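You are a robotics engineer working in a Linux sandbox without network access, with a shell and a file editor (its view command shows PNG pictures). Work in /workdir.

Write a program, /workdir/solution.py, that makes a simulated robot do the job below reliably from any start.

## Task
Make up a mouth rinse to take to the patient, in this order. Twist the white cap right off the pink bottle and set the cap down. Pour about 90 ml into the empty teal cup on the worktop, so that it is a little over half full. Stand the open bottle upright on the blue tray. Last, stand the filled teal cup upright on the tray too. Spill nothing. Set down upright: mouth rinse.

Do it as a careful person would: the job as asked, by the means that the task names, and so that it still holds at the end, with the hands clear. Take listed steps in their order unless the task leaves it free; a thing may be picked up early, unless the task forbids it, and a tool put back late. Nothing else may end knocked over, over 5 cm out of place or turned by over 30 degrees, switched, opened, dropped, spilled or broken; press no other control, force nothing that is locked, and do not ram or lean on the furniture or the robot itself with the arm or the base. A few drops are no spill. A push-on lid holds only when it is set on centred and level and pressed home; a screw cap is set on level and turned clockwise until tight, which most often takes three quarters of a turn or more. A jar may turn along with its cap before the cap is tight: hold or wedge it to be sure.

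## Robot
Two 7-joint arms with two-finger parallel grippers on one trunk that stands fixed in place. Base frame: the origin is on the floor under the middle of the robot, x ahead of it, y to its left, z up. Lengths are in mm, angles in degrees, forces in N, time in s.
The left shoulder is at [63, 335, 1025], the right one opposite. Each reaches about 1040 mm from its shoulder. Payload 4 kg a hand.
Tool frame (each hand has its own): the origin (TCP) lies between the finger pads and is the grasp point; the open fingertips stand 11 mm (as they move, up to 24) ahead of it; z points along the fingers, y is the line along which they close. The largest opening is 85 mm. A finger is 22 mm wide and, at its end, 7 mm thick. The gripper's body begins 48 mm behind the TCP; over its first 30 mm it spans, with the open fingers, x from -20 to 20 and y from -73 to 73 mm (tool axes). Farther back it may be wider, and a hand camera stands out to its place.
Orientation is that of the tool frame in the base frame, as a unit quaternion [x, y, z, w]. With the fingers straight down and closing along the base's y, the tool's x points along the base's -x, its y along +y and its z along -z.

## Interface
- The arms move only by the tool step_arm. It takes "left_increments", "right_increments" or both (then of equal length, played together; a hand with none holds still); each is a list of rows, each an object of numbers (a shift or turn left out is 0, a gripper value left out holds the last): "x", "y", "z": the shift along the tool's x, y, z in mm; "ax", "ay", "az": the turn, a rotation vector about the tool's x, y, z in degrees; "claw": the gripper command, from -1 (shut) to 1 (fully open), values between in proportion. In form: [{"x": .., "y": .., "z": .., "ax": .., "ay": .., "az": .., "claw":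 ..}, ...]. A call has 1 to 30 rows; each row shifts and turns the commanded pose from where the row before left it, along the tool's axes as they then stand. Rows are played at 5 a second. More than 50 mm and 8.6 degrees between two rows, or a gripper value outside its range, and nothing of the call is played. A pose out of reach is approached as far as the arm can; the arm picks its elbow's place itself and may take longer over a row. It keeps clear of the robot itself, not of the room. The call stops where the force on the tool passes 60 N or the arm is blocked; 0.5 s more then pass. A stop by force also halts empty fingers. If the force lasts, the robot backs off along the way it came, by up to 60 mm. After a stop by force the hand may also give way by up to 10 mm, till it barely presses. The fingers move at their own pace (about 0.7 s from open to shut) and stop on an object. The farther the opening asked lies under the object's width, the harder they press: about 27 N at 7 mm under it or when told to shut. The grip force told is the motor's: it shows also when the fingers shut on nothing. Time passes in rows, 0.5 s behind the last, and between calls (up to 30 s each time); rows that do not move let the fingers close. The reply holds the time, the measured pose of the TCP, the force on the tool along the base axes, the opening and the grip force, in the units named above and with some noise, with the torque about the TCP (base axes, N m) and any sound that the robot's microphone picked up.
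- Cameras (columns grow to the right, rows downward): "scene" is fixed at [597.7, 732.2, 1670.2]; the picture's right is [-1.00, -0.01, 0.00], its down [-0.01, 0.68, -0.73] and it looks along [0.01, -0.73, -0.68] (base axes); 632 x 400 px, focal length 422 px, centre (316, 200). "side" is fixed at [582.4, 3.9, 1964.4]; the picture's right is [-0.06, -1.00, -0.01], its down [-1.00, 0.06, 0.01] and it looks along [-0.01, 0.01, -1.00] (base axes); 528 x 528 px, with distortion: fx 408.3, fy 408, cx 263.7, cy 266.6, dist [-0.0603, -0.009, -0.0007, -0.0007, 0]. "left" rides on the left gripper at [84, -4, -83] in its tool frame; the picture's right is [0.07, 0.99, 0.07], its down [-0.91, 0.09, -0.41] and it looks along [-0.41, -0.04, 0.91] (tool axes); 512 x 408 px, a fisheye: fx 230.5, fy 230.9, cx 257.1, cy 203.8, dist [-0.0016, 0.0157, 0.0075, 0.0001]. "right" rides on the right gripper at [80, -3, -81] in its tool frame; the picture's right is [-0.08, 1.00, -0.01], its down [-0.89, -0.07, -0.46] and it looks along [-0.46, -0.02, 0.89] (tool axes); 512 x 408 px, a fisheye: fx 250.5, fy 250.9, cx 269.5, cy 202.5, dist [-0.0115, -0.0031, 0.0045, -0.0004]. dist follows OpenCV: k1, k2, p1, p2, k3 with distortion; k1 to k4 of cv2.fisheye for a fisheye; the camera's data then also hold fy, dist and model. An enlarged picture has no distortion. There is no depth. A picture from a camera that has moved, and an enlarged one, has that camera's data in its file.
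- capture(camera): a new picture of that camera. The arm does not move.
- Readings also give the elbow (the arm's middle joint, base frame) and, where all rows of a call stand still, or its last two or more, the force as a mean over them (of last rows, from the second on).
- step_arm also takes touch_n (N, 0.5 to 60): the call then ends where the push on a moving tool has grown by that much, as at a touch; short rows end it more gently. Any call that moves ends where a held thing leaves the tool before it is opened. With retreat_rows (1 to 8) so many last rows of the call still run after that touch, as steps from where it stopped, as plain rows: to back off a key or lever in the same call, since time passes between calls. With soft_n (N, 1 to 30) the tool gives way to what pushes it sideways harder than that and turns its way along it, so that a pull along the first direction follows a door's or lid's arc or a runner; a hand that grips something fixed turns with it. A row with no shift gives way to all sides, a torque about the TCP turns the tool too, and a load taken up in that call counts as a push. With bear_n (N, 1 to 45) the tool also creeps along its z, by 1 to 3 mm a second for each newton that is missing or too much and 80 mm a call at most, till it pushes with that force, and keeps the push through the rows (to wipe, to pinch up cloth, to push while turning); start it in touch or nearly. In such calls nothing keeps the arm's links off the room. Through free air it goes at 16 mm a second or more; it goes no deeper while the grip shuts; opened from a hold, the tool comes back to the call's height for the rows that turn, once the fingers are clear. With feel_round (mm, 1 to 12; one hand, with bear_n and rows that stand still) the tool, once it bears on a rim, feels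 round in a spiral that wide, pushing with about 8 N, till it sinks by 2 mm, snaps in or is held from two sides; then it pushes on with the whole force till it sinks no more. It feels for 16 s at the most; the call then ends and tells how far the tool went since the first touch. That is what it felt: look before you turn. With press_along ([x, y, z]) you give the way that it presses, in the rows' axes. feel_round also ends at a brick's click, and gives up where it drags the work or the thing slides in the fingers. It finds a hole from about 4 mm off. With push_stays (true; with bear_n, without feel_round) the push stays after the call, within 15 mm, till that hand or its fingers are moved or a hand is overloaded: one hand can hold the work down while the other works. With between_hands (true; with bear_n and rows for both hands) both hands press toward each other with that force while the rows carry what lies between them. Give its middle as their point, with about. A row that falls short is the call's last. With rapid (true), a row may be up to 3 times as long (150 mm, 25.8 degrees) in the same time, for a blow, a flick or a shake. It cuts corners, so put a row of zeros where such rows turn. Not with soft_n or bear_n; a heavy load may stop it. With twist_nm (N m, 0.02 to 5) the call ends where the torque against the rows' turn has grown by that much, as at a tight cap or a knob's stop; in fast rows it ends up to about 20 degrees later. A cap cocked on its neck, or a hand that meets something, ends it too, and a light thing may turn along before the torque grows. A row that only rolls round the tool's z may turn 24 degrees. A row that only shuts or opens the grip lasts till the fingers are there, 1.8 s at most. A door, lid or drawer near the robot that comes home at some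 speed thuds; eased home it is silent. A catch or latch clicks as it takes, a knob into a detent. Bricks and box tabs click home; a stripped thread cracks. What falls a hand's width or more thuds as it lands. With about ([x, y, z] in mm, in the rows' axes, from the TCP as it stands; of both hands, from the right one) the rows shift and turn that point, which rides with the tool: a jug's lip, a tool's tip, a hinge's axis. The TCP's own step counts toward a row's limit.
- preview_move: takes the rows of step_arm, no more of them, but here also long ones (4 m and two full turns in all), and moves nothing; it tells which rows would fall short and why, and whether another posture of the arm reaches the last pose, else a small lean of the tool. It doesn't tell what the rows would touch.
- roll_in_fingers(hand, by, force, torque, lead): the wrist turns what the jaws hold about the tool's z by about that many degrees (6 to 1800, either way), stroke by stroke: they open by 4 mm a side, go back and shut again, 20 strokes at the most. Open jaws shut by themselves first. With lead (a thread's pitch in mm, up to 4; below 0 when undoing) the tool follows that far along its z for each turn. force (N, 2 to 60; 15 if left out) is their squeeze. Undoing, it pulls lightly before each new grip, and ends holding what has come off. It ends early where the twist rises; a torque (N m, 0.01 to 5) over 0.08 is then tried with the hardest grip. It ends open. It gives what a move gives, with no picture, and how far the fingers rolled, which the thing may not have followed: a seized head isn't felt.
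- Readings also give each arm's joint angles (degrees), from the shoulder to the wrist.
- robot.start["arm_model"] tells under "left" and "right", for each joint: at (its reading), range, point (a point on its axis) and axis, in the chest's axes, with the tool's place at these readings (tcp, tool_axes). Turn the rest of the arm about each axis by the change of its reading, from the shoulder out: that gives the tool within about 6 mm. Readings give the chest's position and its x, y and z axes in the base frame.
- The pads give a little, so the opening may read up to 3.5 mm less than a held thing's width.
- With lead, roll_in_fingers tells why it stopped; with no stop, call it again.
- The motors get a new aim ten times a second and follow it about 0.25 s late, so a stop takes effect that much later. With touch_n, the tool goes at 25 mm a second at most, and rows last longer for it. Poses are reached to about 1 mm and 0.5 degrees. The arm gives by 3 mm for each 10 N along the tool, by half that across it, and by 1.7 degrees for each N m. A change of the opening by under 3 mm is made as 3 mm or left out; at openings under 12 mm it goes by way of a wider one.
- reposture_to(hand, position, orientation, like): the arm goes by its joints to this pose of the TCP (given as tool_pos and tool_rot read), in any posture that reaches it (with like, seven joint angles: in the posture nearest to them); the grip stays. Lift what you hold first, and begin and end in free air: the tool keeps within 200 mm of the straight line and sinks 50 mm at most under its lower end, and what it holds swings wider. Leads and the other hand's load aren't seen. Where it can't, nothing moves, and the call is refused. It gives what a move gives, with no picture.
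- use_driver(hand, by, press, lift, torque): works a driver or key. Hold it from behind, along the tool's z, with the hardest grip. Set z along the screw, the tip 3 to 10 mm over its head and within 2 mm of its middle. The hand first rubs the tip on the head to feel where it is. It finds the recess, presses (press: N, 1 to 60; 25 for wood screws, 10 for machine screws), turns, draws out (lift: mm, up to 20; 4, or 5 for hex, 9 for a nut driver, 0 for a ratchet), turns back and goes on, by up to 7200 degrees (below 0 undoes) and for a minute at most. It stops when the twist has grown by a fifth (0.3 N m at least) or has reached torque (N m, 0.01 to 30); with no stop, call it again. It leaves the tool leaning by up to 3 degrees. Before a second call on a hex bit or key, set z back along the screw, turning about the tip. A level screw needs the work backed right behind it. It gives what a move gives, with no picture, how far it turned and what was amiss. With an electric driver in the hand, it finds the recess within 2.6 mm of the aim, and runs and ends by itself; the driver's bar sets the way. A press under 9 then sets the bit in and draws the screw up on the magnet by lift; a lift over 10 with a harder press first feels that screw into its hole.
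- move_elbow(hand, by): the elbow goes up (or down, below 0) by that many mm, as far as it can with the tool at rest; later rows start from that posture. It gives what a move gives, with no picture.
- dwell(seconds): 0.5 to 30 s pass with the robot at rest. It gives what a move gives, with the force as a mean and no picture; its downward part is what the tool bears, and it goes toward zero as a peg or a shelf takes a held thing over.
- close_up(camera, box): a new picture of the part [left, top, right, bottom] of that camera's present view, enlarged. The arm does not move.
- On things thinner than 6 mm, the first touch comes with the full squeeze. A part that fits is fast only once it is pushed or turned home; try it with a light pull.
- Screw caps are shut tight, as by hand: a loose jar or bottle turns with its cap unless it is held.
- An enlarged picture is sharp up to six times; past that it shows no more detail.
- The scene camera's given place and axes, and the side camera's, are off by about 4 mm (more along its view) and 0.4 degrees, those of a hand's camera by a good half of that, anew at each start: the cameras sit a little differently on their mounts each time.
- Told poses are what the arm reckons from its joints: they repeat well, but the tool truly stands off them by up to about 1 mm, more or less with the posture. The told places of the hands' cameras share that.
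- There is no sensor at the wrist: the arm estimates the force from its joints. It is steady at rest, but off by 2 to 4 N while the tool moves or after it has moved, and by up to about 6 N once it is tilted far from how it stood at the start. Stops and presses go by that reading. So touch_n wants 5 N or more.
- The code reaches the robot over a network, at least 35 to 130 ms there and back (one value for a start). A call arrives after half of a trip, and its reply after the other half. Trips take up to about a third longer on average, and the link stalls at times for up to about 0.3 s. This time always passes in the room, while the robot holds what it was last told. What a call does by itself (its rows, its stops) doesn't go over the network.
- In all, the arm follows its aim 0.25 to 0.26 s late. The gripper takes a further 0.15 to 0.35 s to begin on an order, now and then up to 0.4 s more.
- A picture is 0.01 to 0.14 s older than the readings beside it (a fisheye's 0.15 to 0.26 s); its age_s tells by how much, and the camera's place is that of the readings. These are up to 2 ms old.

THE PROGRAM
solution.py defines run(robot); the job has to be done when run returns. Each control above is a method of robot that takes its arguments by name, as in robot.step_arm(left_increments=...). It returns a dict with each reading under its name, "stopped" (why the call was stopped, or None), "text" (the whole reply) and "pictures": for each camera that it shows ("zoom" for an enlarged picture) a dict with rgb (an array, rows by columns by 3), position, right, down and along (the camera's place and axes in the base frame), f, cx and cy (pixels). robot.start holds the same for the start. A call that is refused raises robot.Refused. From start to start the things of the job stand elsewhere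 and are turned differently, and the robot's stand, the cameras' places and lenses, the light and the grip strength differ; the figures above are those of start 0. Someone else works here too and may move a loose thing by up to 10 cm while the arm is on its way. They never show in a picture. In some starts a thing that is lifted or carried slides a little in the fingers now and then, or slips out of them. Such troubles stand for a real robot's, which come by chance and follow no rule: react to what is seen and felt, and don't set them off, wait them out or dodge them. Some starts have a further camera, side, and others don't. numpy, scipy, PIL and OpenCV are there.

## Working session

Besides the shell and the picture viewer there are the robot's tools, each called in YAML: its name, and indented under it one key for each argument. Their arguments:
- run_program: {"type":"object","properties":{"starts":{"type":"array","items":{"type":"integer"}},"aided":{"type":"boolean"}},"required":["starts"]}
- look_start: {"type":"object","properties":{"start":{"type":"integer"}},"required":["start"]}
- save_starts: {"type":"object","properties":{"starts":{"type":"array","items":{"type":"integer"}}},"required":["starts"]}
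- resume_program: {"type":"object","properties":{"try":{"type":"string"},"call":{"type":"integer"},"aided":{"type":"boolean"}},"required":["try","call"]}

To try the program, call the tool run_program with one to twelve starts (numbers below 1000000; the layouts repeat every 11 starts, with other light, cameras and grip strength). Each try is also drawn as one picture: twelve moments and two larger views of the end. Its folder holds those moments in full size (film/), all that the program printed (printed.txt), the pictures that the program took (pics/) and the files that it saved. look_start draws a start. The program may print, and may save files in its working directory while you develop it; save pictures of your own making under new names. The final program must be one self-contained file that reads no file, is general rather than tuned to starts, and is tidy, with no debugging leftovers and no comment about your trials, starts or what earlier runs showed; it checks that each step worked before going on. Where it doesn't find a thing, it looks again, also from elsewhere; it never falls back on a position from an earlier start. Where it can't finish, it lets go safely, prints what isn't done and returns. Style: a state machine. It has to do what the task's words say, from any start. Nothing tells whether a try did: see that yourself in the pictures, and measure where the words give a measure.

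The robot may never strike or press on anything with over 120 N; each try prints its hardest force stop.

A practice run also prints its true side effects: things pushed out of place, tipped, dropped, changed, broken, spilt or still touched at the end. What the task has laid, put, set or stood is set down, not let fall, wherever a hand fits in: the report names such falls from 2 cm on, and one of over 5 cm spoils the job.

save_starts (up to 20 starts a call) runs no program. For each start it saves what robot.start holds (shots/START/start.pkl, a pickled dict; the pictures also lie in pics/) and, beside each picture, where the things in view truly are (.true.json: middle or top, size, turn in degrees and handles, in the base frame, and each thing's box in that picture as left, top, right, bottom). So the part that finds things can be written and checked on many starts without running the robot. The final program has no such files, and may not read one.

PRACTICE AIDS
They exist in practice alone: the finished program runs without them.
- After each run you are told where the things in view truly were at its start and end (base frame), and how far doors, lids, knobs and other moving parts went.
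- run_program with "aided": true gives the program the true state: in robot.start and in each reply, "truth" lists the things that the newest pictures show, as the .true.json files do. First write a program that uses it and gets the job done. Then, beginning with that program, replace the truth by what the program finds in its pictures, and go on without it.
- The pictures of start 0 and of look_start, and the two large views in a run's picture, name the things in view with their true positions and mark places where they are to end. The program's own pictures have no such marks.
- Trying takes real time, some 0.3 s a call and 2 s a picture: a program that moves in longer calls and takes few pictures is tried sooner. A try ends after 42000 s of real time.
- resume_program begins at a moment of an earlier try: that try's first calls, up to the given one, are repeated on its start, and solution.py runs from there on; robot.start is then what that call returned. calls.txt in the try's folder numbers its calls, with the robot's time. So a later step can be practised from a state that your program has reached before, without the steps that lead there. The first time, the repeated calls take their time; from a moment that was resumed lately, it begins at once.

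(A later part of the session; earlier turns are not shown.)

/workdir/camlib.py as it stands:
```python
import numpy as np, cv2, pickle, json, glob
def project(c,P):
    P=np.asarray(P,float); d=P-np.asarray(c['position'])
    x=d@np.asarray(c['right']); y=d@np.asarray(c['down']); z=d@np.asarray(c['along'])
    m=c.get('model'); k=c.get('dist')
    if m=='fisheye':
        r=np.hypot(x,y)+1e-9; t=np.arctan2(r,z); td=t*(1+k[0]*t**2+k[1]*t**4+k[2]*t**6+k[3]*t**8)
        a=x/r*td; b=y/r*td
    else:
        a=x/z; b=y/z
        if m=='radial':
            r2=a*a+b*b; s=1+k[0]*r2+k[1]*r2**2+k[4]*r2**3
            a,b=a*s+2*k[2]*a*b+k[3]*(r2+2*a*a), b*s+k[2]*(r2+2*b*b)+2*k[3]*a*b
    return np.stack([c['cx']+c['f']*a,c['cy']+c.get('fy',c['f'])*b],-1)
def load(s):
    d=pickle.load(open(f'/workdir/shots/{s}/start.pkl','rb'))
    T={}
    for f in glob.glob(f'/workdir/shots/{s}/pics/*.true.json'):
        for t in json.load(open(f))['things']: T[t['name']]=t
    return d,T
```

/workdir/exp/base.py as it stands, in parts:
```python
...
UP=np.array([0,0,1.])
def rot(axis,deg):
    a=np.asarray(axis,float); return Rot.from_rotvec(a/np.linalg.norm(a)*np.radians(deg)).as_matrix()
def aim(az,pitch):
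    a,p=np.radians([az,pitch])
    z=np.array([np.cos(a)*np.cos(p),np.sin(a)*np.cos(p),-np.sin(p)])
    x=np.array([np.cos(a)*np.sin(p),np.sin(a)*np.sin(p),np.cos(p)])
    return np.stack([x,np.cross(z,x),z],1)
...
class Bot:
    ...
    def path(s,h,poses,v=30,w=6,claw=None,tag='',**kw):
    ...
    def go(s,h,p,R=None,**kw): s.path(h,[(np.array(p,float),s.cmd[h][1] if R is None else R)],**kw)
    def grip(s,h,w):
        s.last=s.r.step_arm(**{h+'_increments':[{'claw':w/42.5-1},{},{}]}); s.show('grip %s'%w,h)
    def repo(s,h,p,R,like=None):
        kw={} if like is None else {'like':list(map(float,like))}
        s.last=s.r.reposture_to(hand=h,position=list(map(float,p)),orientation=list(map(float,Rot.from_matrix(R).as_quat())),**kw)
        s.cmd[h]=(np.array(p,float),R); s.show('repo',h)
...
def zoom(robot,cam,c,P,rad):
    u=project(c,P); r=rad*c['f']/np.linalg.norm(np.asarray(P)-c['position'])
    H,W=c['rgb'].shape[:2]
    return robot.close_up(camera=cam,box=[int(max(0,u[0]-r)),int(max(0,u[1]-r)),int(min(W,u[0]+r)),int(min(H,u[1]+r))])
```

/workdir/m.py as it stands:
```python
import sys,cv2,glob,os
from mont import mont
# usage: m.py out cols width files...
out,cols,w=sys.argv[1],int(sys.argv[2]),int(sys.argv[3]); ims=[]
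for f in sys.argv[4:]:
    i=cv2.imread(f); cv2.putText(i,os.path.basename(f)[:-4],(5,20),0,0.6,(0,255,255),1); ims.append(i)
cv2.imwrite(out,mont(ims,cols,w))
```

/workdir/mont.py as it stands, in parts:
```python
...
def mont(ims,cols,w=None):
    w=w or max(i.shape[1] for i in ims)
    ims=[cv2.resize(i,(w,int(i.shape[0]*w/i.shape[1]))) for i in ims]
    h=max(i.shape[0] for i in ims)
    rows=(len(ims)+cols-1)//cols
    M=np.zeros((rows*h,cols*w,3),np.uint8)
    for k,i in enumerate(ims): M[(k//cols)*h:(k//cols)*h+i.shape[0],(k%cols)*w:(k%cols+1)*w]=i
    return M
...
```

resume_program:
  try: "004_start9"
  call: 101
  aided: true

```text
start 9: the program ran to its end; ended at 211 s after 64 calls; force stops 0; side effects: rinse bottle tipped; rinse bottle is still touched; picture: runs/005_start9/film.png
truly, at the start (base frame, mm): mouth rinse bottle middle [756.0, -6.0, 954.0], turned -51.0 degrees; rinse cup middle [743.0, -335.0, 900.0], turned 34.0 degrees; instrument tray middle [777.0, 395.0, 869.0], turned -26.0 degrees; lid middle [756.0, -6.0, 1043.0], turned -51.0 degrees
truly, at the end (base frame, mm): mouth rinse bottle middle [807.0, -252.0, 982.0], turned -34.0 degrees; rinse cup middle [744.0, -338.0, 900.0], turned 32.0 degrees; instrument tray middle [777.0, 395.0, 869.0], turned -26.0 degrees; lid middle [604.0, -241.0, 868.0], turned -63.0 degrees; rinse cup middle [920.0, -418.0, 900.0], turned -88.0 degrees; deep cabinet top drawer middle [693.0, -131.0, 585.0], slid to 0.0 (shut 0.0, open 360.0); hypochlorite bottle middle [911.0, -706.0, 972.0], turned -172.0 degrees
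truly, parts that move: deep cabinet top drawer slides from 0 (shut) to 360 (open) mm: 0 at the start, 0 to 0 on the way, 0 at the end
] T [-0.02, 0.23, -0.1] w 68.7 87.6 q [64.7, 81.8, 61.7, 58.4, -30.4, -21.5, 49.5] el [246.1, -44.2, 1080.0] STOP None
    [2.8, -0.6, -2.1] [-0.01, 0.24, -0.09] []
85 t 179.1 left [ 814.7 -239.1  967.3] err [0.5 0.  0.8] [-0.04  0.17  0.15] F [2.9, 0.0, -2.6] T [0.04, 0.07, -0.36] w 68.7 87.6 q [64.9, 82.0, 62.5, 58.4, -30.7, -21.5, 50.0] el [245.0, -43.8, 1078.0] STOP None
    [2.8, 0.0, -2.7] [0.03, 0.07, -0.37] []
86 t 182.6 left [ 814.2 -238.8  968.4] err [ 0.   0.4 -0. ] [ 0.02 -0.04  0.15] F [1.3, -1.7, -2.2] T [-0.05, 0.22, -0.12] w 68.7 88.0 q [65.2, 82.3, 63.3, 58.7, -31.0, -21.7, 50.7] el [243.1, -46.0, 1076.0] STOP None
    [1.2, -1.7, -2.2] [-0.05, 0.21, -0.14] []
87 t 186.2 left [ 814.8 -239.7  970.7] err [ 0.7 -0.4  0.4] [0.01 0.18 0.22] F [1.9, -1.2, -2.3] T [-0.08, 0.32, -0.14] w 68.7 87.2 q [65.3, 82.2, 63.7, 58.4, -30.9, -21.0, 51.1] el [243.0, -46.0, 1075.9] STOP None
    [1.9, -1.2, -2.2] [-0.09, 0.33, -0.14] []
88 t 189.8 left [ 815.1 -239.2  972.9] err [1.  0.2 0.7] [0.03 0.04 0.29] F [2.2, -0.6, -1.4] T [0.14, 0.3, -0.28] w 68.7 87.5 q [65.4, 82.5, 64.4, 58.4, -31.0, -21.1, 51.6] el [241.9, -46.0, 1074.0] STOP None
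    [2.2, -0.5, -1.2] [0.16, 0.32, -0.29] []
89 t 193.4 left [ 814.4 -239.9  974.4] err [ 0.5 -0.4  0.3] [-0.31  0.15  0.29] F [2.4, -1.4, -0.9] T [0.09, 0.37, -0.13] w 68.7 87.0 q [65.6, 82.6, 64.9, 58.5, -31.2, -21.1, 52.0] el [240.9, -47.0, 1073.0] STOP None
    [2.6, -1.5, -0.7] [0.07, 0.32, -0.08] []
90 t 196.9 left [ 814.6 -239.9  976.7] err [ 0.8 -0.2  0.7] [-0.06  0.25  0.29] F [2.0, -1.4, -1.9] T [0.0, 0.15, -0.26] w 68.7 87.1 q [65.7, 82.6, 65.3, 58.5, -30.8, -20.8, 52.5] el [240.9, -47.0, 1073.0] STOP None
    [2.0, -1.3, -1.7] [0.0, 0.16, -0.26] []
91 t 200.5 left [ 814.5 -239.7  978. ] err [0.8 0.2 0.1] [ 0.16 -0.05 -0.25] F [2.7, -1.1, -1.9] T [0.08, 0.0, -0.38] w 68.7 86.5 q [65.5, 82.6, 65.4, 58.8, -29.8, -21.7, 52.6] el [240.9, -47.0, 1073.0] STOP None
    [2.7, -1.1, -1.3] [0.08, 0.16, -0.28] []
92 t 204.1 left [ 814.3 -240.1  979.8] err [0.8 0.  0. ] [ 0.1   0.24 -0.25] F [2.3, -0.6, -1.8] T [0.16, 0.18, -0.26] w 68.7 86.7 q [65.7, 82.6, 65.7, 58.8, -29.5, -21.4, 53.0] el [240.1, -47.0, 1074.0] STOP None
    [3.0, -0.3, -1.8] [0.12, 0.07, -0.45] []
93 t 207.7 left [ 814.6 -239.9  982.4] err [1.2 0.5 0.8] [ 0.09 -0.02 -0.07] F [1.8, -0.9, -1.2] T [0.02, 0.23, -0.16] w 68.7 86.4 q [65.8, 82.8, 66.5, 58.8, -29.7, -21.4, 53.6] el [240.1, -47.9, 1072.1] STOP None
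    [1.7, -0.8, -1.3] [0.02, 0.22, -0.15] []
```

```bash
cd /workdir; P=runs/005_start9/pics; python3 m.py viz/a.png 6 300 $(ls $P/*_zoom.png | tail -30)
```

```text
(no output)
```

View /workdir/viz/a.png

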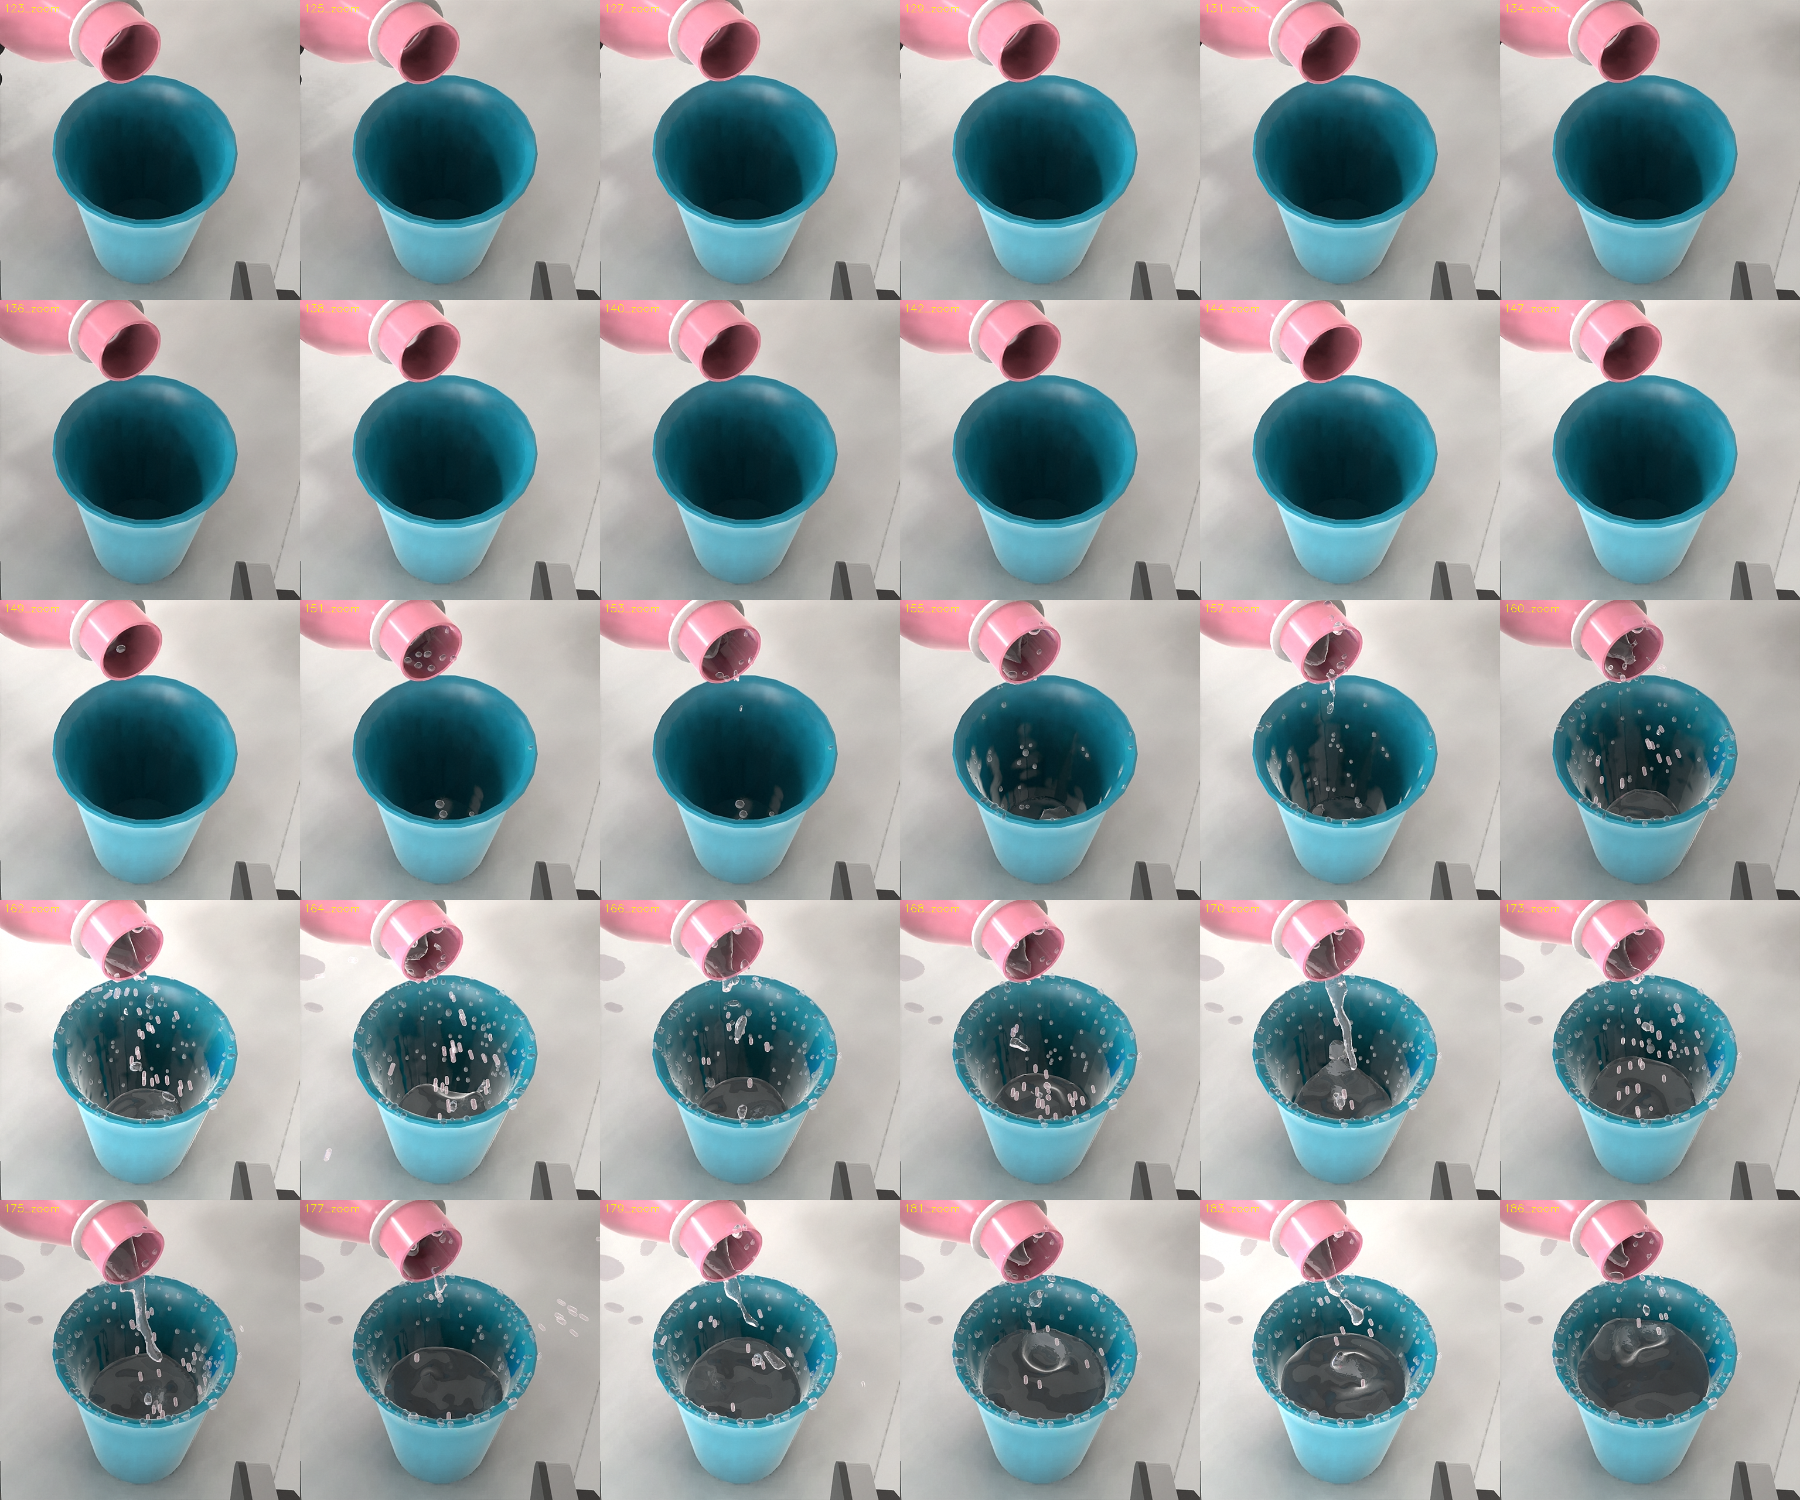

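```bash
cd /workdir; cat > exp/e4.py <<'E'
def run(robot):
    b=Bot(robot); z0=860
    C=np.array([745,-338,941.])
    c=robot.capture(camera='right')['pictures']['right']
    az=-35; R0=aim(az,10); f=aim(az,0)[:,2]; d=np.cross(f,UP)
    def pose(t,h):
        Q=rot(f,t); lip=C-12*d+UP*h
        return lip-Q@(UP*108+13*d),Q@R0
    b.go('left',*pose(78,22),w=4,tag='back')
    zoom(robot,'right',c,C-UP*5,55)
    for i in range(3):
        robot.dwell(seconds=1.5); zoom(robot,'right',c,C-UP*5,55)
    b.path('left',[pose(60,55),pose(40,100),pose(20,150),pose(0,215)],v=12,w=4,tag='up')
    r=robot.capture(camera='right'); zoom(robot,'right',c,C-UP*25,130)
    Tr=np.array([777,395,860.]); u=aim(-26,0)[:,2]
    P=Tr-u*65
    b.go('left',P+UP*130,aim(0,10),v=20,tag='carry')
    b.go('left',P+UP*75,v=4,touch_n=6,tag='down')
    b.grip('left',85)
    b.go('left',b.cmd['left'][0]-aim(0,30)[:,2]*130,tag='out')
    b.go('left',[520,450,1150],tag='out')
    b.grip('right',85)
    R=aim(20,25); G=C-UP*32
    b.go('right',G-R[:,2]*90,R,tag='pre')
    c=robot.capture(camera='right')['pictures']['right'];zoom(robot,'right',c,C-UP*35,65)
    b.go('right',G,v=12,tag='in')
    c=robot.capture(camera='right')['pictures']['right']
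    for w in (66,62,58,54,50): b.grip('right',w)
    c=robot.capture(camera='right')['pictures']['right']
    b.go('right',G+UP*35,v=6,tag='lift')
    r=robot.capture(camera='right'); print(r['truth'])
    P=Tr+u*65
    b.go('right',P+UP*(49+35),aim(42,20),v=15,tag='carry')
    r=robot.capture(camera='right'); print(r['truth'])
    b.go('right',P+UP*45,v=3,touch_n=6,tag='down')
    b.grip('right',85)
    b.go('right',b.cmd['right'][0]-aim(42,30)[:,2]*130,tag='out')
    r=robot.capture(camera='right'); print(r['truth'])
E
cat exp/base.py exp/e4.py > solution.py; tail -1 runs/005_start9/calls.txt
```

```text
165 210.7 s capture
```

resume_program:
  try: "005_start9"
  call: 165
  aided: true

```text
start 9: the program ran to its end; ended at 276 s after 39 calls; force stops 0; side effects: st rinse cup broken; picture: runs/006_start9/film.png
truly, at the start (base frame, mm): mouth rinse bottle middle [756.0, -6.0, 954.0], turned -51.0 degrees; rinse cup middle [743.0, -335.0, 900.0], turned 34.0 degrees; instrument tray middle [777.0, 395.0, 869.0], turned -26.0 degrees; lid middle [756.0, -6.0, 1043.0], turned -51.0 degrees
truly, at the end (base frame, mm): mouth rinse bottle middle [717.0, 423.0, 958.0], turned -25.0 degrees; rinse cup middle [829.0, 344.0, 904.0], turned 57.0 degrees; instrument tray middle [777.0, 395.0, 869.0], turned -26.0 degrees; exam trolley top drawer middle [690.0, 420.0, 691.0], slid to 0.0 (shut 0.0, open 310.0); surgical motor test button middle [708.0, 670.0, 950.0], slid to -0.0 (shut 0.0, open 3.0); exam trolley fourth drawer middle [690.0, 420.0, 586.0], slid to 0.0 (shut 0.0, open 310.0)
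truly, parts that move: deep cabinet top drawer slides from 0 (shut) to 360 (open) mm: 0 at the start, 0 to 0 on the way, 0 at the end; exam trolley top drawer slides from 0 (shut) to 310 (open) mm: 0 at the start, 0 to 0 on the way, 0 at the end; surgical motor test button slides from 0 (shut) to 3 (open) mm: -0 at the start, -0 to -0 on the way, -0 at the end; exam trolley fourth drawer slides from 0 (shut) to 310 (open) mm: 0 at the start, 0 to 0 on the way, 0 at the end
'centre': [777.0, 395.0, 869.0], 'size': [280.0, 180.0, 18.0], 'yaw': -26.0, 'tilt': 0, 'foot_top_z': [860.0, 878.0]}, {'name': 'exam trolley top drawer', 'centre': [690.0, 420.0, 691.0], 'handles': [[537.0, 383.0, 702.0]], 'moves': 'slides', 'axis': [-1.0, -0.04, 0.0], 'now': 0.0, 'shut_open': [0.0, 310.0]}, {'name': 'surgical motor test button', 'centre': [708.0, 670.0, 950.0], 'handles': [[706.0, 670.0, 953.0]], 'moves': 'slides', 'axis': [0.5, 0.02, -0.87], 'now': -0.0, 'shut_open': [0.0, 3.0]}, {'name': 'exam trolley fourth drawer', 'centre': [690.0, 420.0, 586.0], 'handles': [[537.0, 383.0, 597.0]], 'moves': 'slides', 'axis': [-1.0, -0.04, 0.0], 'now': 0.0, 'shut_open': [0.0, 310.0]}]
down t 271.8 right [831.  345.8 915.9] err [ -4.4 -20.7  10.9] [-0.37  0.06 -0.48] F [-1.5, 1.4, 0.3] T [0.04, 0.06, -0.18] w 50.5 9.6 q [41.2, 88.7, 7.4, 3.1, -9.2, 18.6, 2.3] el [379.9, -57.0, 1034.2] STOP stopped in row 13 (right hand): the force on the tool changed by as much as was asked; the commanded pose now lies on the row's line, as far along as the tool got
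grip 85 t 273.6 right [831.  345.8 915.9] err [0. 0. 0.] [0. 0. 0.] F [-1.3, 1.0, 0.3] T [0.1, 0.01, -0.15] w 84.7 0.1 q [41.2, 88.7, 7.4, 3.2, -9.2, 18.5, 2.3] el [379.9, -57.0, 1034.2] STOP None
out t 275.7 right [746.6 269.9 981.3] err [-0.7 -0.6  0.4] [ 0.06 -0.15  0.01] F [-0.1, 1.3, 2.7] T [-0.28, 0.41, -0.14] w 84.7 0.0 q [38.4, 57.4, -5.4, 64.3, -7.3, -11.6, 11.7] el [341.0, -113.8, 1252.3] STOP None
[{'name': 'mouth rinse bottle', 'centre': [717.0, 423.0, 958.0], 'size': [70.0, 70.0, 188.0], 'yaw': -25.0, 'tilt': 0, 'foot_top_z': [864.0, 1052.0]}, {'name': 'rinse cup', 'centre': [829.0, 344.0, 904.0], 'size': [71.0, 68.0, 81.0], 'yaw': 57.0, 'tilt': 0, 'foot_top_z': [864.0, 945.0]}, {'name': 'instrument tray', 'centre': [777.0, 395.0, 869.0], 'size': [280.0, 180.0, 18.0], 'yaw': -26.0, 'tilt': 0, 'foot_top_z': [860.0, 878.0]}, {'name': 'exam trolley top drawer', 'centre': [690.0, 420.0, 691.0], 'handles': [[537.0, 383.0, 702.0]], 'moves': 'slides', 'axis': [-1.0, -0.04, 0.0], 'now': 0.0, 'shut_open': [0.0, 310.0]}, {'name': 'surgical motor test button', 'centre': [708.0, 670.0, 950.0], 'handles': [[706.0, 670.0, 953.0]], 'moves': 'slides', 'axis': [0.5, 0.02, -0.87], 'now': -0.0, 'shut_open': [0.0, 3.0]}, {'name': 'exam trolley fourth drawer', 'centre': [690.0, 420.0, 586.0], 'handles': [[537.0, 383.0, 597.0]], 'moves': 'slides', 'axis': [-1.0, -0.04, 0.0], 'now': 0.0, 'shut_open': [0.0, 310.0]}]
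```

```bash
cd /workdir; grep -v "^\[{" runs/006_start9/printed.txt | sed 's/ T \[[^]]*\]//; s/ el .*STOP/ /' | cut -c1-200; P=runs/006_start9/pics; python3 m.py viz/a.png 4 440 $(ls $P/*.png | tail -13 | grep -v xxx | head -12)
```

```text
back t 212.2 left [ 814.  -239.4  953.4] err [-0.   0.   0.1] [-0.12 -0.03 -0.03] F [1.7, -1.4, -0.5] w 68.7 86.2 q [63.9, 81.3, 58.6, 58.5, -30.5, -22.6, 46.5]  None
up t 224.0 left [ 759.7 -317.4 1048.3] err [0.4 0.1 0.3] [ 0.18 -0.02  0.2 ] F [2.4, -0.6, -1.2] w 68.7 85.9 q [53.4, 60.9, 18.1, 54.3, -29.6, -13.2, 11.8]  None
carry t 233.2 left [716.1 424.  990. ] err [-2.5  0.5  0. ] [-0.06  0.3   0.25] F [0.6, -2.4, -0.9] w 68.7 86.0 q [-1.6, 41.1, 18.5, 123.2, 18.8, -66.8, -17.3]  None
down t 236.6 left [716.6 423.7 944. ] err [-2.   0.2  9. ] [0.03 0.14 0.32] F [1.3, -1.5, 0.4] w 68.7 86.4 q [-1.7, 48.6, 18.3, 123.2, 16.1, -74.1, -16.0]  stopped in row 14 (left hand): the force on 
grip 85 t 238.2 left [716.6 423.7 944. ] err [0. 0. 0.] [0. 0. 0.] F [1.4, -1.3, 0.7] w 85.3 0.1 q [-1.7, 48.6, 18.3, 123.2, 16.1, -74.1, -16.0]  None
out t 239.8 left [ 602.9  423.7 1008.5] err [-1.1  0.  -0.5] [-0.07  0.09  0.09] F [2.2, -2.2, 0.9] w 85.3 0.0 q [-5.9, 34.2, 20.8, 142.8, 24.7, -80.1, -12.6]  None
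out t 242.3 left [ 519.9  449.7 1149.7] err [-0.1 -0.3 -0.3] [0. 0. 0.] F [2.0, -2.2, 1.4] w 85.3 0.0 q [-12.6, -1.7, 24.6, 141.7, 50.5, -49.9, -29.6]  None
grip 85 t 244.1 right [ 647.4 -369.9 1017.2] err [-0.1 -0.1  0.1] [0.02 0.11 0.16] F [0.1, 1.4, 2.1] w 85.3 0.0 q [-55.0, 30.3, -46.2, 116.8, 63.7, -16.7, -26.5]  None
pre t 245.3 right [ 668.1 -365.2  947.4] err [-0.3  0.7  0.4] [ 0.13 -0.2  -0.01] F [-0.4, 2.2, 2.4] w 85.3 0.0 q [-41.4, 39.8, -28.5, 120.5, 44.1, -36.3, -2.7]  None
in t 247.7 right [ 744.8 -338.2  911.7] err [-0.2 -0.2  2.7] [-0.1   0.02 -0.13] F [-3.1, 0.8, 4.7] w 85.3 0.0 q [-31.2, 48.2, -25.7, 108.6, 37.6, -33.2, 0.2]  None
grip 66 t 249.4 right [ 744.1 -337.8  909.3] err [-0.9  0.2  0.3] [-0.1   0.02 -0.13] F [0.5, 1.5, 2.6] w 66.4 0.1 q [-31.0, 48.4, -25.5, 108.7, 37.4, -33.4, 0.4]  None
grip 62 t 251.0 right [ 744.2 -337.8  909.3] err [-0.8  0.2  0.3] [-0.1   0.02 -0.13] F [0.1, 1.3, 2.6] w 62.3 0.1 q [-31.0, 48.4, -25.5, 108.7, 37.4, -33.4, 0.4]  None
grip 58 t 252.4 right [ 744.1 -338.2  910.1] err [-0.9 -0.2  1.1] [-0.1   0.02 -0.13] F [-0.9, 1.1, 5.1] w 57.1 7.6 q [-31.1, 48.4, -25.6, 108.7, 37.5, -33.4, 0.4]  None
grip 54 t 254.0 right [ 743.9 -338.3  910.6] err [-1.1 -0.3  1.6] [-0.08 -0.13 -0.12] F [-0.3, 0.8, 5.6] w 54.5 8.9 q [-31.1, 48.3, -25.6, 108.8, 37.5, -33.5, 0.4]  None
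grip 50 t 255.6 right [ 743.9 -338.1  911.1] err [-1.1 -0.1  2.1] [-0.12 -0.24 -0.04] F [-0.4, 0.8, 6.9] w 50.5 11.1 q [-31.1, 48.3, -25.5, 108.9, 37.4, -33.7, 0.5]  None
lift t 257.4 right [ 744.1 -338.   944.8] err [-0.9  0.   0.8] [-0.08 -0.13 -0.12] F [0.5, -0.1, 0.1] w 50.5 10.2 q [-32.9, 44.5, -28.4, 108.2, 39.4, -29.1, -3.0]  None
carry t 268.5 right [830.8 345.6 942. ] err [ -4.6 -20.9  -2. ] [-0.46  0.03 -0.54] F [0.1, -0.9, 0.7] w 50.5 10.1 q [41.2, 87.3, 7.8, 1.6, -8.9, 21.4, 1.5]  None
down t 271.8 right [831.  345.8 915.9] err [ -4.4 -20.7  10.9] [-0.37  0.06 -0.48] F [-1.5, 1.4, 0.3] w 50.5 9.6 q [41.2, 88.7, 7.4, 3.1, -9.2, 18.6, 2.3]  stopped in row 13 (right hand): the force on
grip 85 t 273.6 right [831.  345.8 915.9] err [0. 0. 0.] [0. 0. 0.] F [-1.3, 1.0, 0.3] w 84.7 0.1 q [41.2, 88.7, 7.4, 3.2, -9.2, 18.5, 2.3]  None
out t 275.7 right [746.6 269.9 981.3] err [-0.7 -0.6  0.4] [ 0.06 -0.15  0.01] F [-0.1, 1.3, 2.7] w 84.7 0.0 q [38.4, 57.4, -5.4, 64.3, -7.3, -11.6, 11.7]  None
```

View /workdir/viz/a.png

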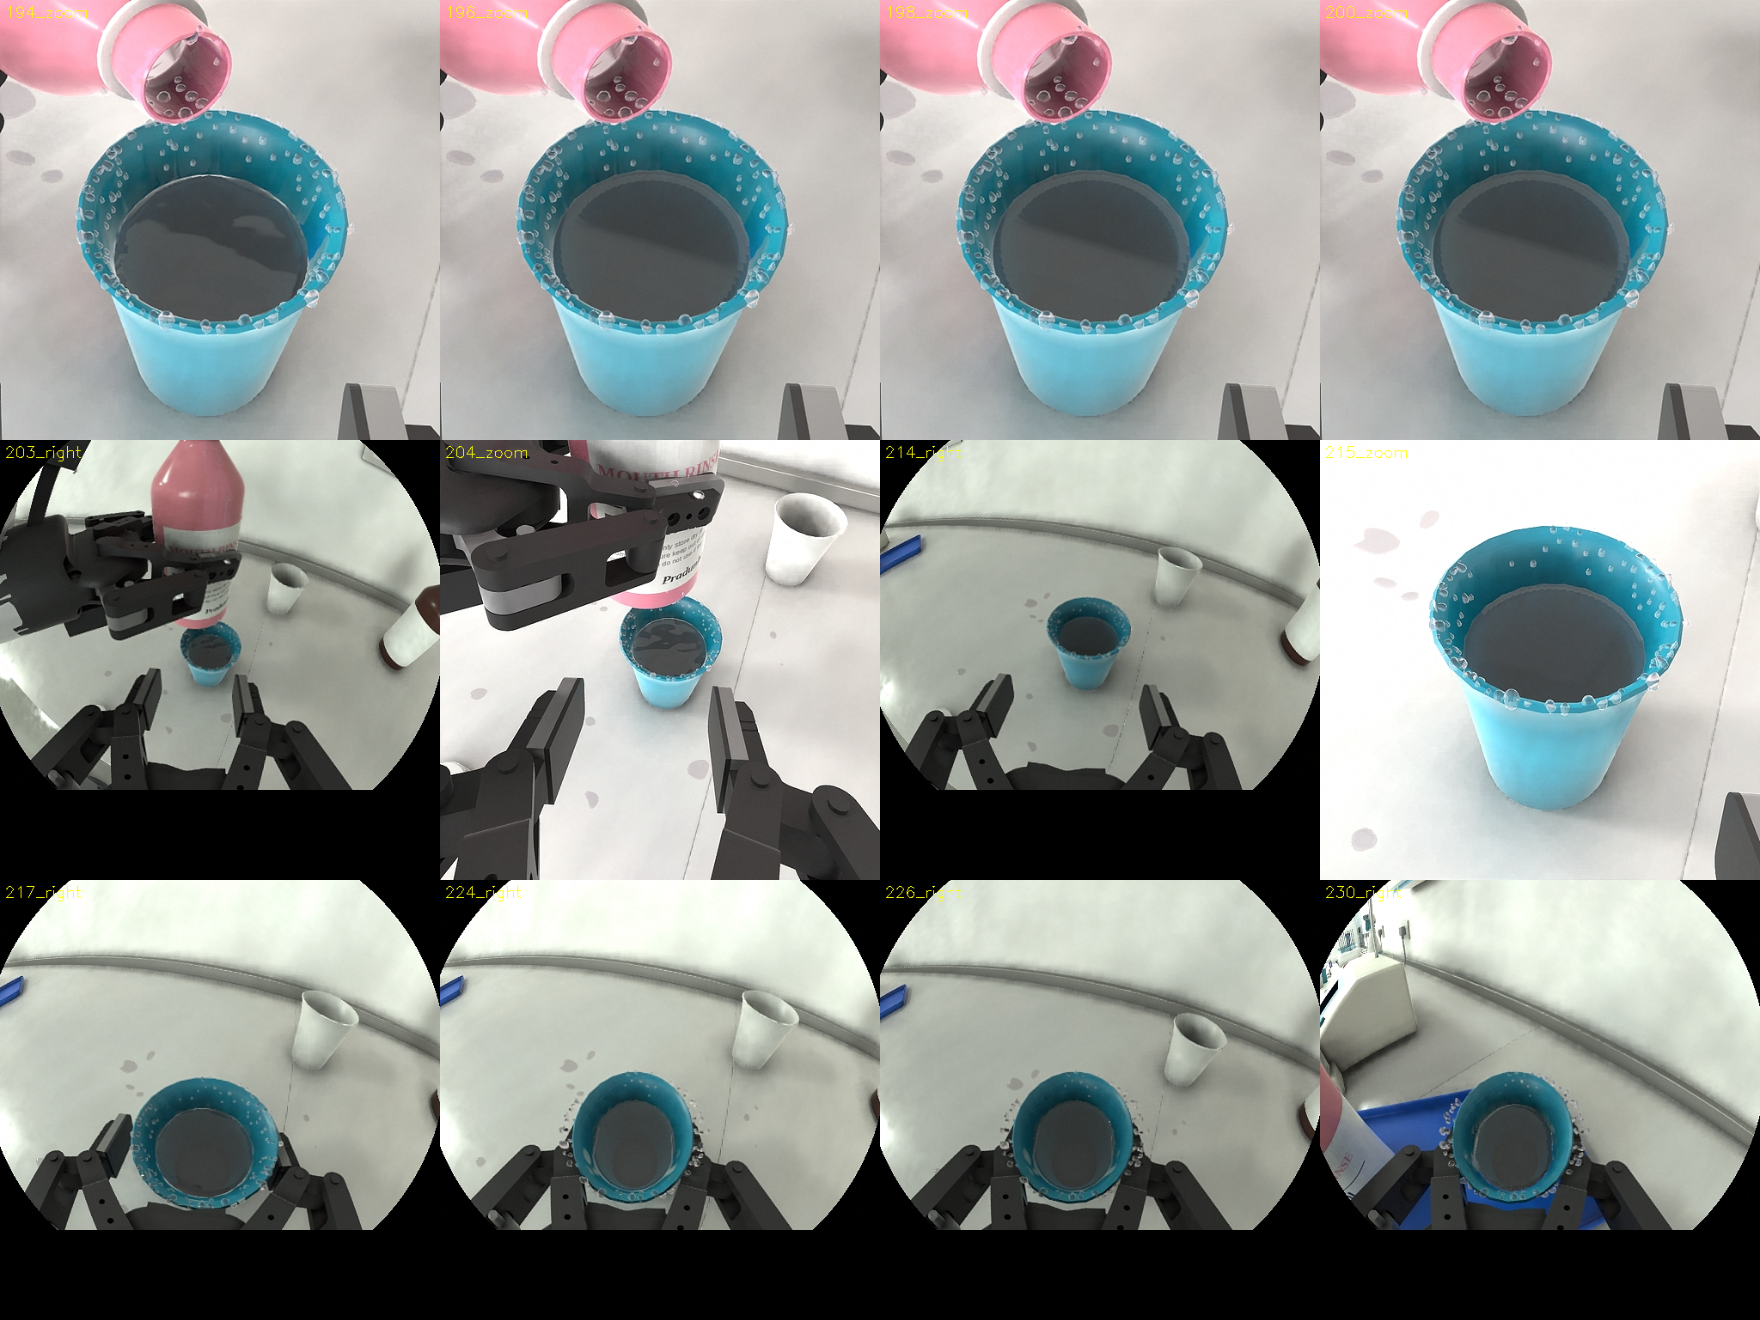

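```bash
cd /workdir
grep -n "" runs/006_start9/calls.txt | tail -26 | cut -d: -f2 | tr '\n' ';'
cat > exp/e5.py <<'E'
def run(robot):
    b=Bot(robot); z0=860
    C=np.array([743,-335,860.]); B=np.array([756,-6,860.])
    R=aim(-10,0)@rot([0,0,1],-90)
    b.repo('right',[600,-390,z0+130],R,[0,40,0,120,0,-60,90])
    b.go('right',[600,-390,z0+90])
    c=robot.capture(camera='right')['pictures']['right']; zoom(robot,'right',c,C+UP*40,55)
    b.repo('left',[600,60,z0+110],aim(-10,0),[25,38,0,125,0,-63,0])
    b.go('left',[560,60,z0+75])
    c=robot.capture(camera='left')['pictures']['left']; zoom(robot,'left',c,B+UP*100,110)
    # right hand looks at left hand
    b.go('left',[700,150,z0+330],aim(0,0))
    b.go('right',[600,-330,z0+300])
    b.go('right',[570,-170,z0+260],aim(90,0))
    for w in (85,58,30):
        b.grip('left',w)
        c=robot.capture(camera='right')['pictures']['right']; zoom(robot,'right',c,[560,150,z0+330],200)
    b.go('left',[700,150,z0+330],aim(0,0)@rot([0,0,1],90))
    for w in (30,58,69,85):
        b.grip('left',w)
        zoom(robot,'right',c,[560,150,z0+330],200)
    b.go('left',[620,300,z0+400],aim(0,-15))
    robot.capture(camera='left')
    b.go('left',[620,300,z0+550],aim(0,-15))
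    robot.capture(camera='left')
E
cat exp/base.py exp/e5.py > solution.py
```

```text
179 233.2 s step_arm;180 236.6 s step_arm;181 238.2 s step_arm;182 239.8 s step_arm;183 242.3 s step_arm;184 244.1 s step_arm;185 245.3 s step_arm;186 245.4 s capture;187 245.5 s close_up;188 247.7 s step_arm;189 247.8 s capture;190 249.4 s step_arm;191 251.0 s step_arm;192 252.4 s step_arm;193 254.0 s step_arm;194 255.6 s step_arm;195 255.7 s capture;196 257.4 s step_arm;197 257.5 s capture;198 264.1 s step_arm;199 268.5 s step_arm;200 268.6 s capture;201 271.8 s step_arm;202 273.6 s step_arm;203 275.7 s step_arm;204 275.8 s capture;
```

run_program:
  starts: [9]
  aided: true

```text
start 9: the program ran to its end; ended at 57 s after 33 calls; force stops 0; side effects: none; picture: runs/007_start9/film.png
truly, at the start (base frame, mm): mouth rinse bottle middle [756.0, -6.0, 954.0], turned -51.0 degrees; rinse cup middle [743.0, -335.0, 900.0], turned 34.0 degrees; instrument tray middle [777.0, 395.0, 869.0], turned -26.0 degrees; lid middle [756.0, -6.0, 1043.0], turned -51.0 degrees
truly, at the end (base frame, mm): mouth rinse bottle middle [756.0, -6.0, 954.0], turned -51.0 degrees; rinse cup middle [743.0, -335.0, 900.0], turned 34.0 degrees; instrument tray middle [777.0, 395.0, 869.0], turned -26.0 degrees; lid middle [756.0, -6.0, 1043.0], turned -51.0 degrees
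truly, parts that move: deep cabinet top drawer slides from 0 (shut) to 360 (open) mm: 0 at the start, 0 to 0 on the way, 0 at the end
T [0.05, 0.22, -0.28] w 85.3 0.0 q [-43.5, 42.7, -85.1, 137.3, -34.5, -90.5, 144.4] el [256.0, -531.0, 1338.1] STOP None
 t 34.9 right [ 569.8 -170.  1120.3] err [-0.2  0.   0.3] [0. 0. 0.] F [-2.2, 0.7, 1.7] T [-0.28, -0.08, -0.4] w 85.3 0.0 q [-45.3, 58.5, -56.6, 85.3, -47.6, 70.6, 116.9] el [305.1, -588.9, 1249.2] STOP None
grip 85 t 36.0 left [ 699.7  150.3 1190.3] err [-0.3  0.3  0.3] [ 0.16 -0.16  0.16] F [2.0, -1.3, 1.1] T [-0.04, 0.29, -0.06] w 85.3 0.1 q [30.7, 21.9, 2.9, 114.0, -36.8, -51.8, 23.8] el [198.1, 253.9, 1415.1] STOP None
grip 58 t 37.8 left [ 699.7  150.2 1190.3] err [-0.3  0.2  0.3] [ 0.16 -0.16  0.16] F [1.9, -1.3, 1.1] T [-0.04, 0.3, -0.06] w 58.3 0.0 q [30.7, 21.9, 2.9, 114.0, -36.8, -51.8, 23.9] el [198.1, 253.9, 1415.1] STOP None
grip 30 t 39.8 left [ 699.7  150.2 1190.3] err [-0.3  0.2  0.3] [ 0.16 -0.16  0.16] F [2.1, -1.3, 1.1] T [-0.04, 0.28, -0.06] w 30.4 0.0 q [30.7, 21.9, 2.9, 114.0, -36.8, -51.8, 23.9] el [198.1, 253.9, 1415.1] STOP None
 t 43.6 left [ 699.7  150.  1189.9] err [-0.3  0.  -0.1] [ 0.11 -0.11  0.  ] F [2.5, -0.7, 0.0] T [-0.02, 0.16, 0.02] w 30.4 0.0 q [45.2, 22.6, 22.1, 114.6, -34.1, -47.4, 105.7] el [180.1, 218.2, 1412.1] STOP None
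grip 30 t 44.8 left [ 699.8  150.5 1189.8] err [-0.2  0.5 -0.2] [-0.11 -0.11 -0.  ] F [2.3, -0.7, 0.2] T [0.05, 0.19, 0.03] w 30.4 0.0 q [45.1, 22.6, 22.1, 114.6, -34.1, -47.4, 105.5] el [180.1, 218.2, 1412.1] STOP None
grip 58 t 46.7 left [ 699.8  150.5 1189.8] err [-0.2  0.5 -0.2] [-0.11 -0.11 -0.  ] F [2.3, -0.8, 0.2] T [0.06, 0.2, 0.04] w 58.3 0.0 q [45.1, 22.6, 22.1, 114.6, -34.1, -47.4, 105.5] el [180.1, 218.2, 1412.1] STOP None
grip 69 t 48.4 left [ 699.8  150.5 1189.8] err [-0.2  0.5 -0.2] [-0.11 -0.11 -0.  ] F [2.4, -0.7, 0.2] T [0.02, 0.2, 0.0] w 69.3 0.1 q [45.1, 22.6, 22.1, 114.6, -34.1, -47.4, 105.5] el [180.1, 218.2, 1412.1] STOP None
grip 85 t 50.1 left [ 699.8  150.5 1189.8] err [-0.2  0.5 -0.2] [-0.11 -0.11 -0.  ] F [2.4, -0.7, 0.2] T [0.04, 0.2, 0.01] w 85.3 0.1 q [45.1, 22.6, 22.1, 114.6, -34.1, -47.4, 105.5] el [180.1, 218.2, 1412.1] STOP None
 t 54.0 left [ 619.3  300.6 1260.2] err [-0.7  0.6  0.2] [-0.18  0.05  0.14] F [2.5, -2.5, 1.4] T [-0.11, 0.14, 0.09] w 85.3 0.0 q [14.0, 11.0, 8.9, 134.0, -5.9, -69.8, 1.6] el [140.1, 316.0, 1438.0] STOP None
 t 56.4 left [ 620.5  299.8 1409.9] err [ 0.5 -0.2 -0.1] [-0.09  0.05  0.07] F [3.6, -0.9, 1.5] T [-0.18, 0.22, -0.18] w 85.3 0.2 q [14.8, -4.3, 7.7, 115.6, -11.4, -37.0, 11.5] el [31.8, 343.0, 1443.8] STOP None
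```

```bash
cd /workdir; ls runs/007_start9/pics | grep png | tr '\n' ' '; cat >> camlib.py <<'E'
def loadpic(f):
    c=json.load(open(f.replace('.png','.json')))
    for k in('position','right','down','along','dist'):
        if k in c: c[k]=np.array(c[k])
    c['rgb']=cv2.imread(f)[:,:,::-1].copy(); return c
def plane_view(c,O,U,V,ur,vr,step,grid):
    u=np.arange(ur[0],ur[1],step); v=np.arange(vr[1],vr[0],-step)
    P=np.asarray(O,float)+u[None,:,None]*np.asarray(U,float)+v[:,None,None]*np.asarray(V,float)
    uv=project(c,P).astype(np.float32)
    i=cv2.remap(c['rgb'][:,:,::-1],uv[...,0]-.5,uv[...,1]-.5,cv2.INTER_LINEAR)
    for a in range(int(np.ceil(ur[0]/grid))*grid,int(ur[1]),grid):
        x=int((a-ur[0])/step); cv2.line(i,(x,0),(x,i.shape[0]),(0,160,0),1); cv2.putText(i,str(a),(x+2,12),0,0.35,(0,0,255))
    for a in range(int(np.ceil(vr[0]/grid))*grid,int(vr[1]),grid):
        y=int((vr[1]-a)/step); cv2.line(i,(0,y),(i.shape[1],y),(0,160,0),1); cv2.putText(i,str(a),(2,y-2),0,0.35,(0,0,255))
    return i
E
cat > g.py <<'E'
from camlib import *
from mont import mont
Z=sorted(glob.glob('runs/007_start9/pics/*zoom.png'))
ims=[plane_view(loadpic(Z[k]),[700,150,1190],[1,0,0],[0,0,1],(-370,40),(-100,120),0.5,20) for k in (2,5,6,8)]
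cv2.imwrite('viz/a.png',mont(ims,2))
E
python3 g.py
```

```text
000_left.png 000_right.png 000_scene.png 000_side.png 004_right.png 005_zoom.png 009_left.png 010_zoom.png 017_right.png 018_zoom.png 020_right.png 021_zoom.png 023_right.png 025_zoom.png 028_zoom.png 031_zoom.png 033_zoom.png 035_zoom.png 038_left.png 040_left.png 
```

View /workdir/viz/a.png

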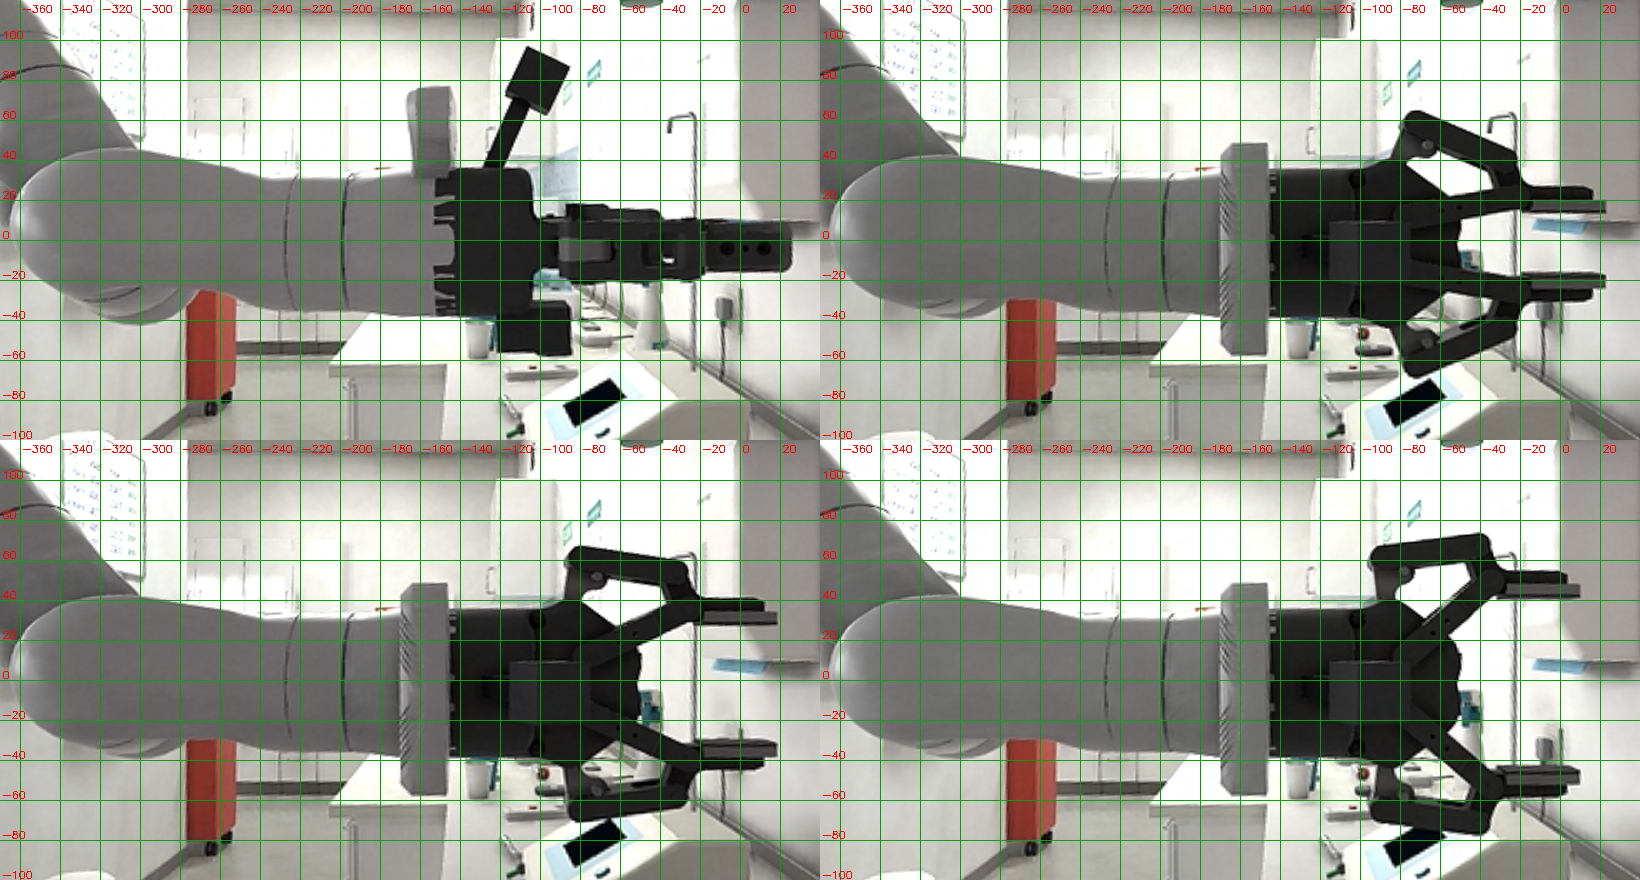

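```bash
cd /workdir
cat > g.py <<'E'
from camlib import *
from mont import mont
Z=sorted(glob.glob('runs/007_start9/pics/*zoom.png'))
ims=[]
for k,O,ur,vr,st,g in((0,[743,-335,860],(-45,45),(-5,90),0.125,5),(1,[756,-6,860],(-99,99),(-8,201),0.275,10)):
    c=loadpic(Z[k]); d=np.array(O)-c['position']; print(d); d[2]=0; d/=np.linalg.norm(d)
    ims.append(plane_view(c,O,np.cross(d,[0,0,1]),[0,0,1],ur,vr,st,g))
cv2.imwrite('viz/a.png',mont(ims,2))
E
python3 g.py; P=runs/007_start9/pics; python3 m.py viz/b.png 2 512 $P/038_left.png $P/040_left.png
```

```text
[213.5 -45.2 -94.1]
[ 281.1  -83.9 -157.3]
```

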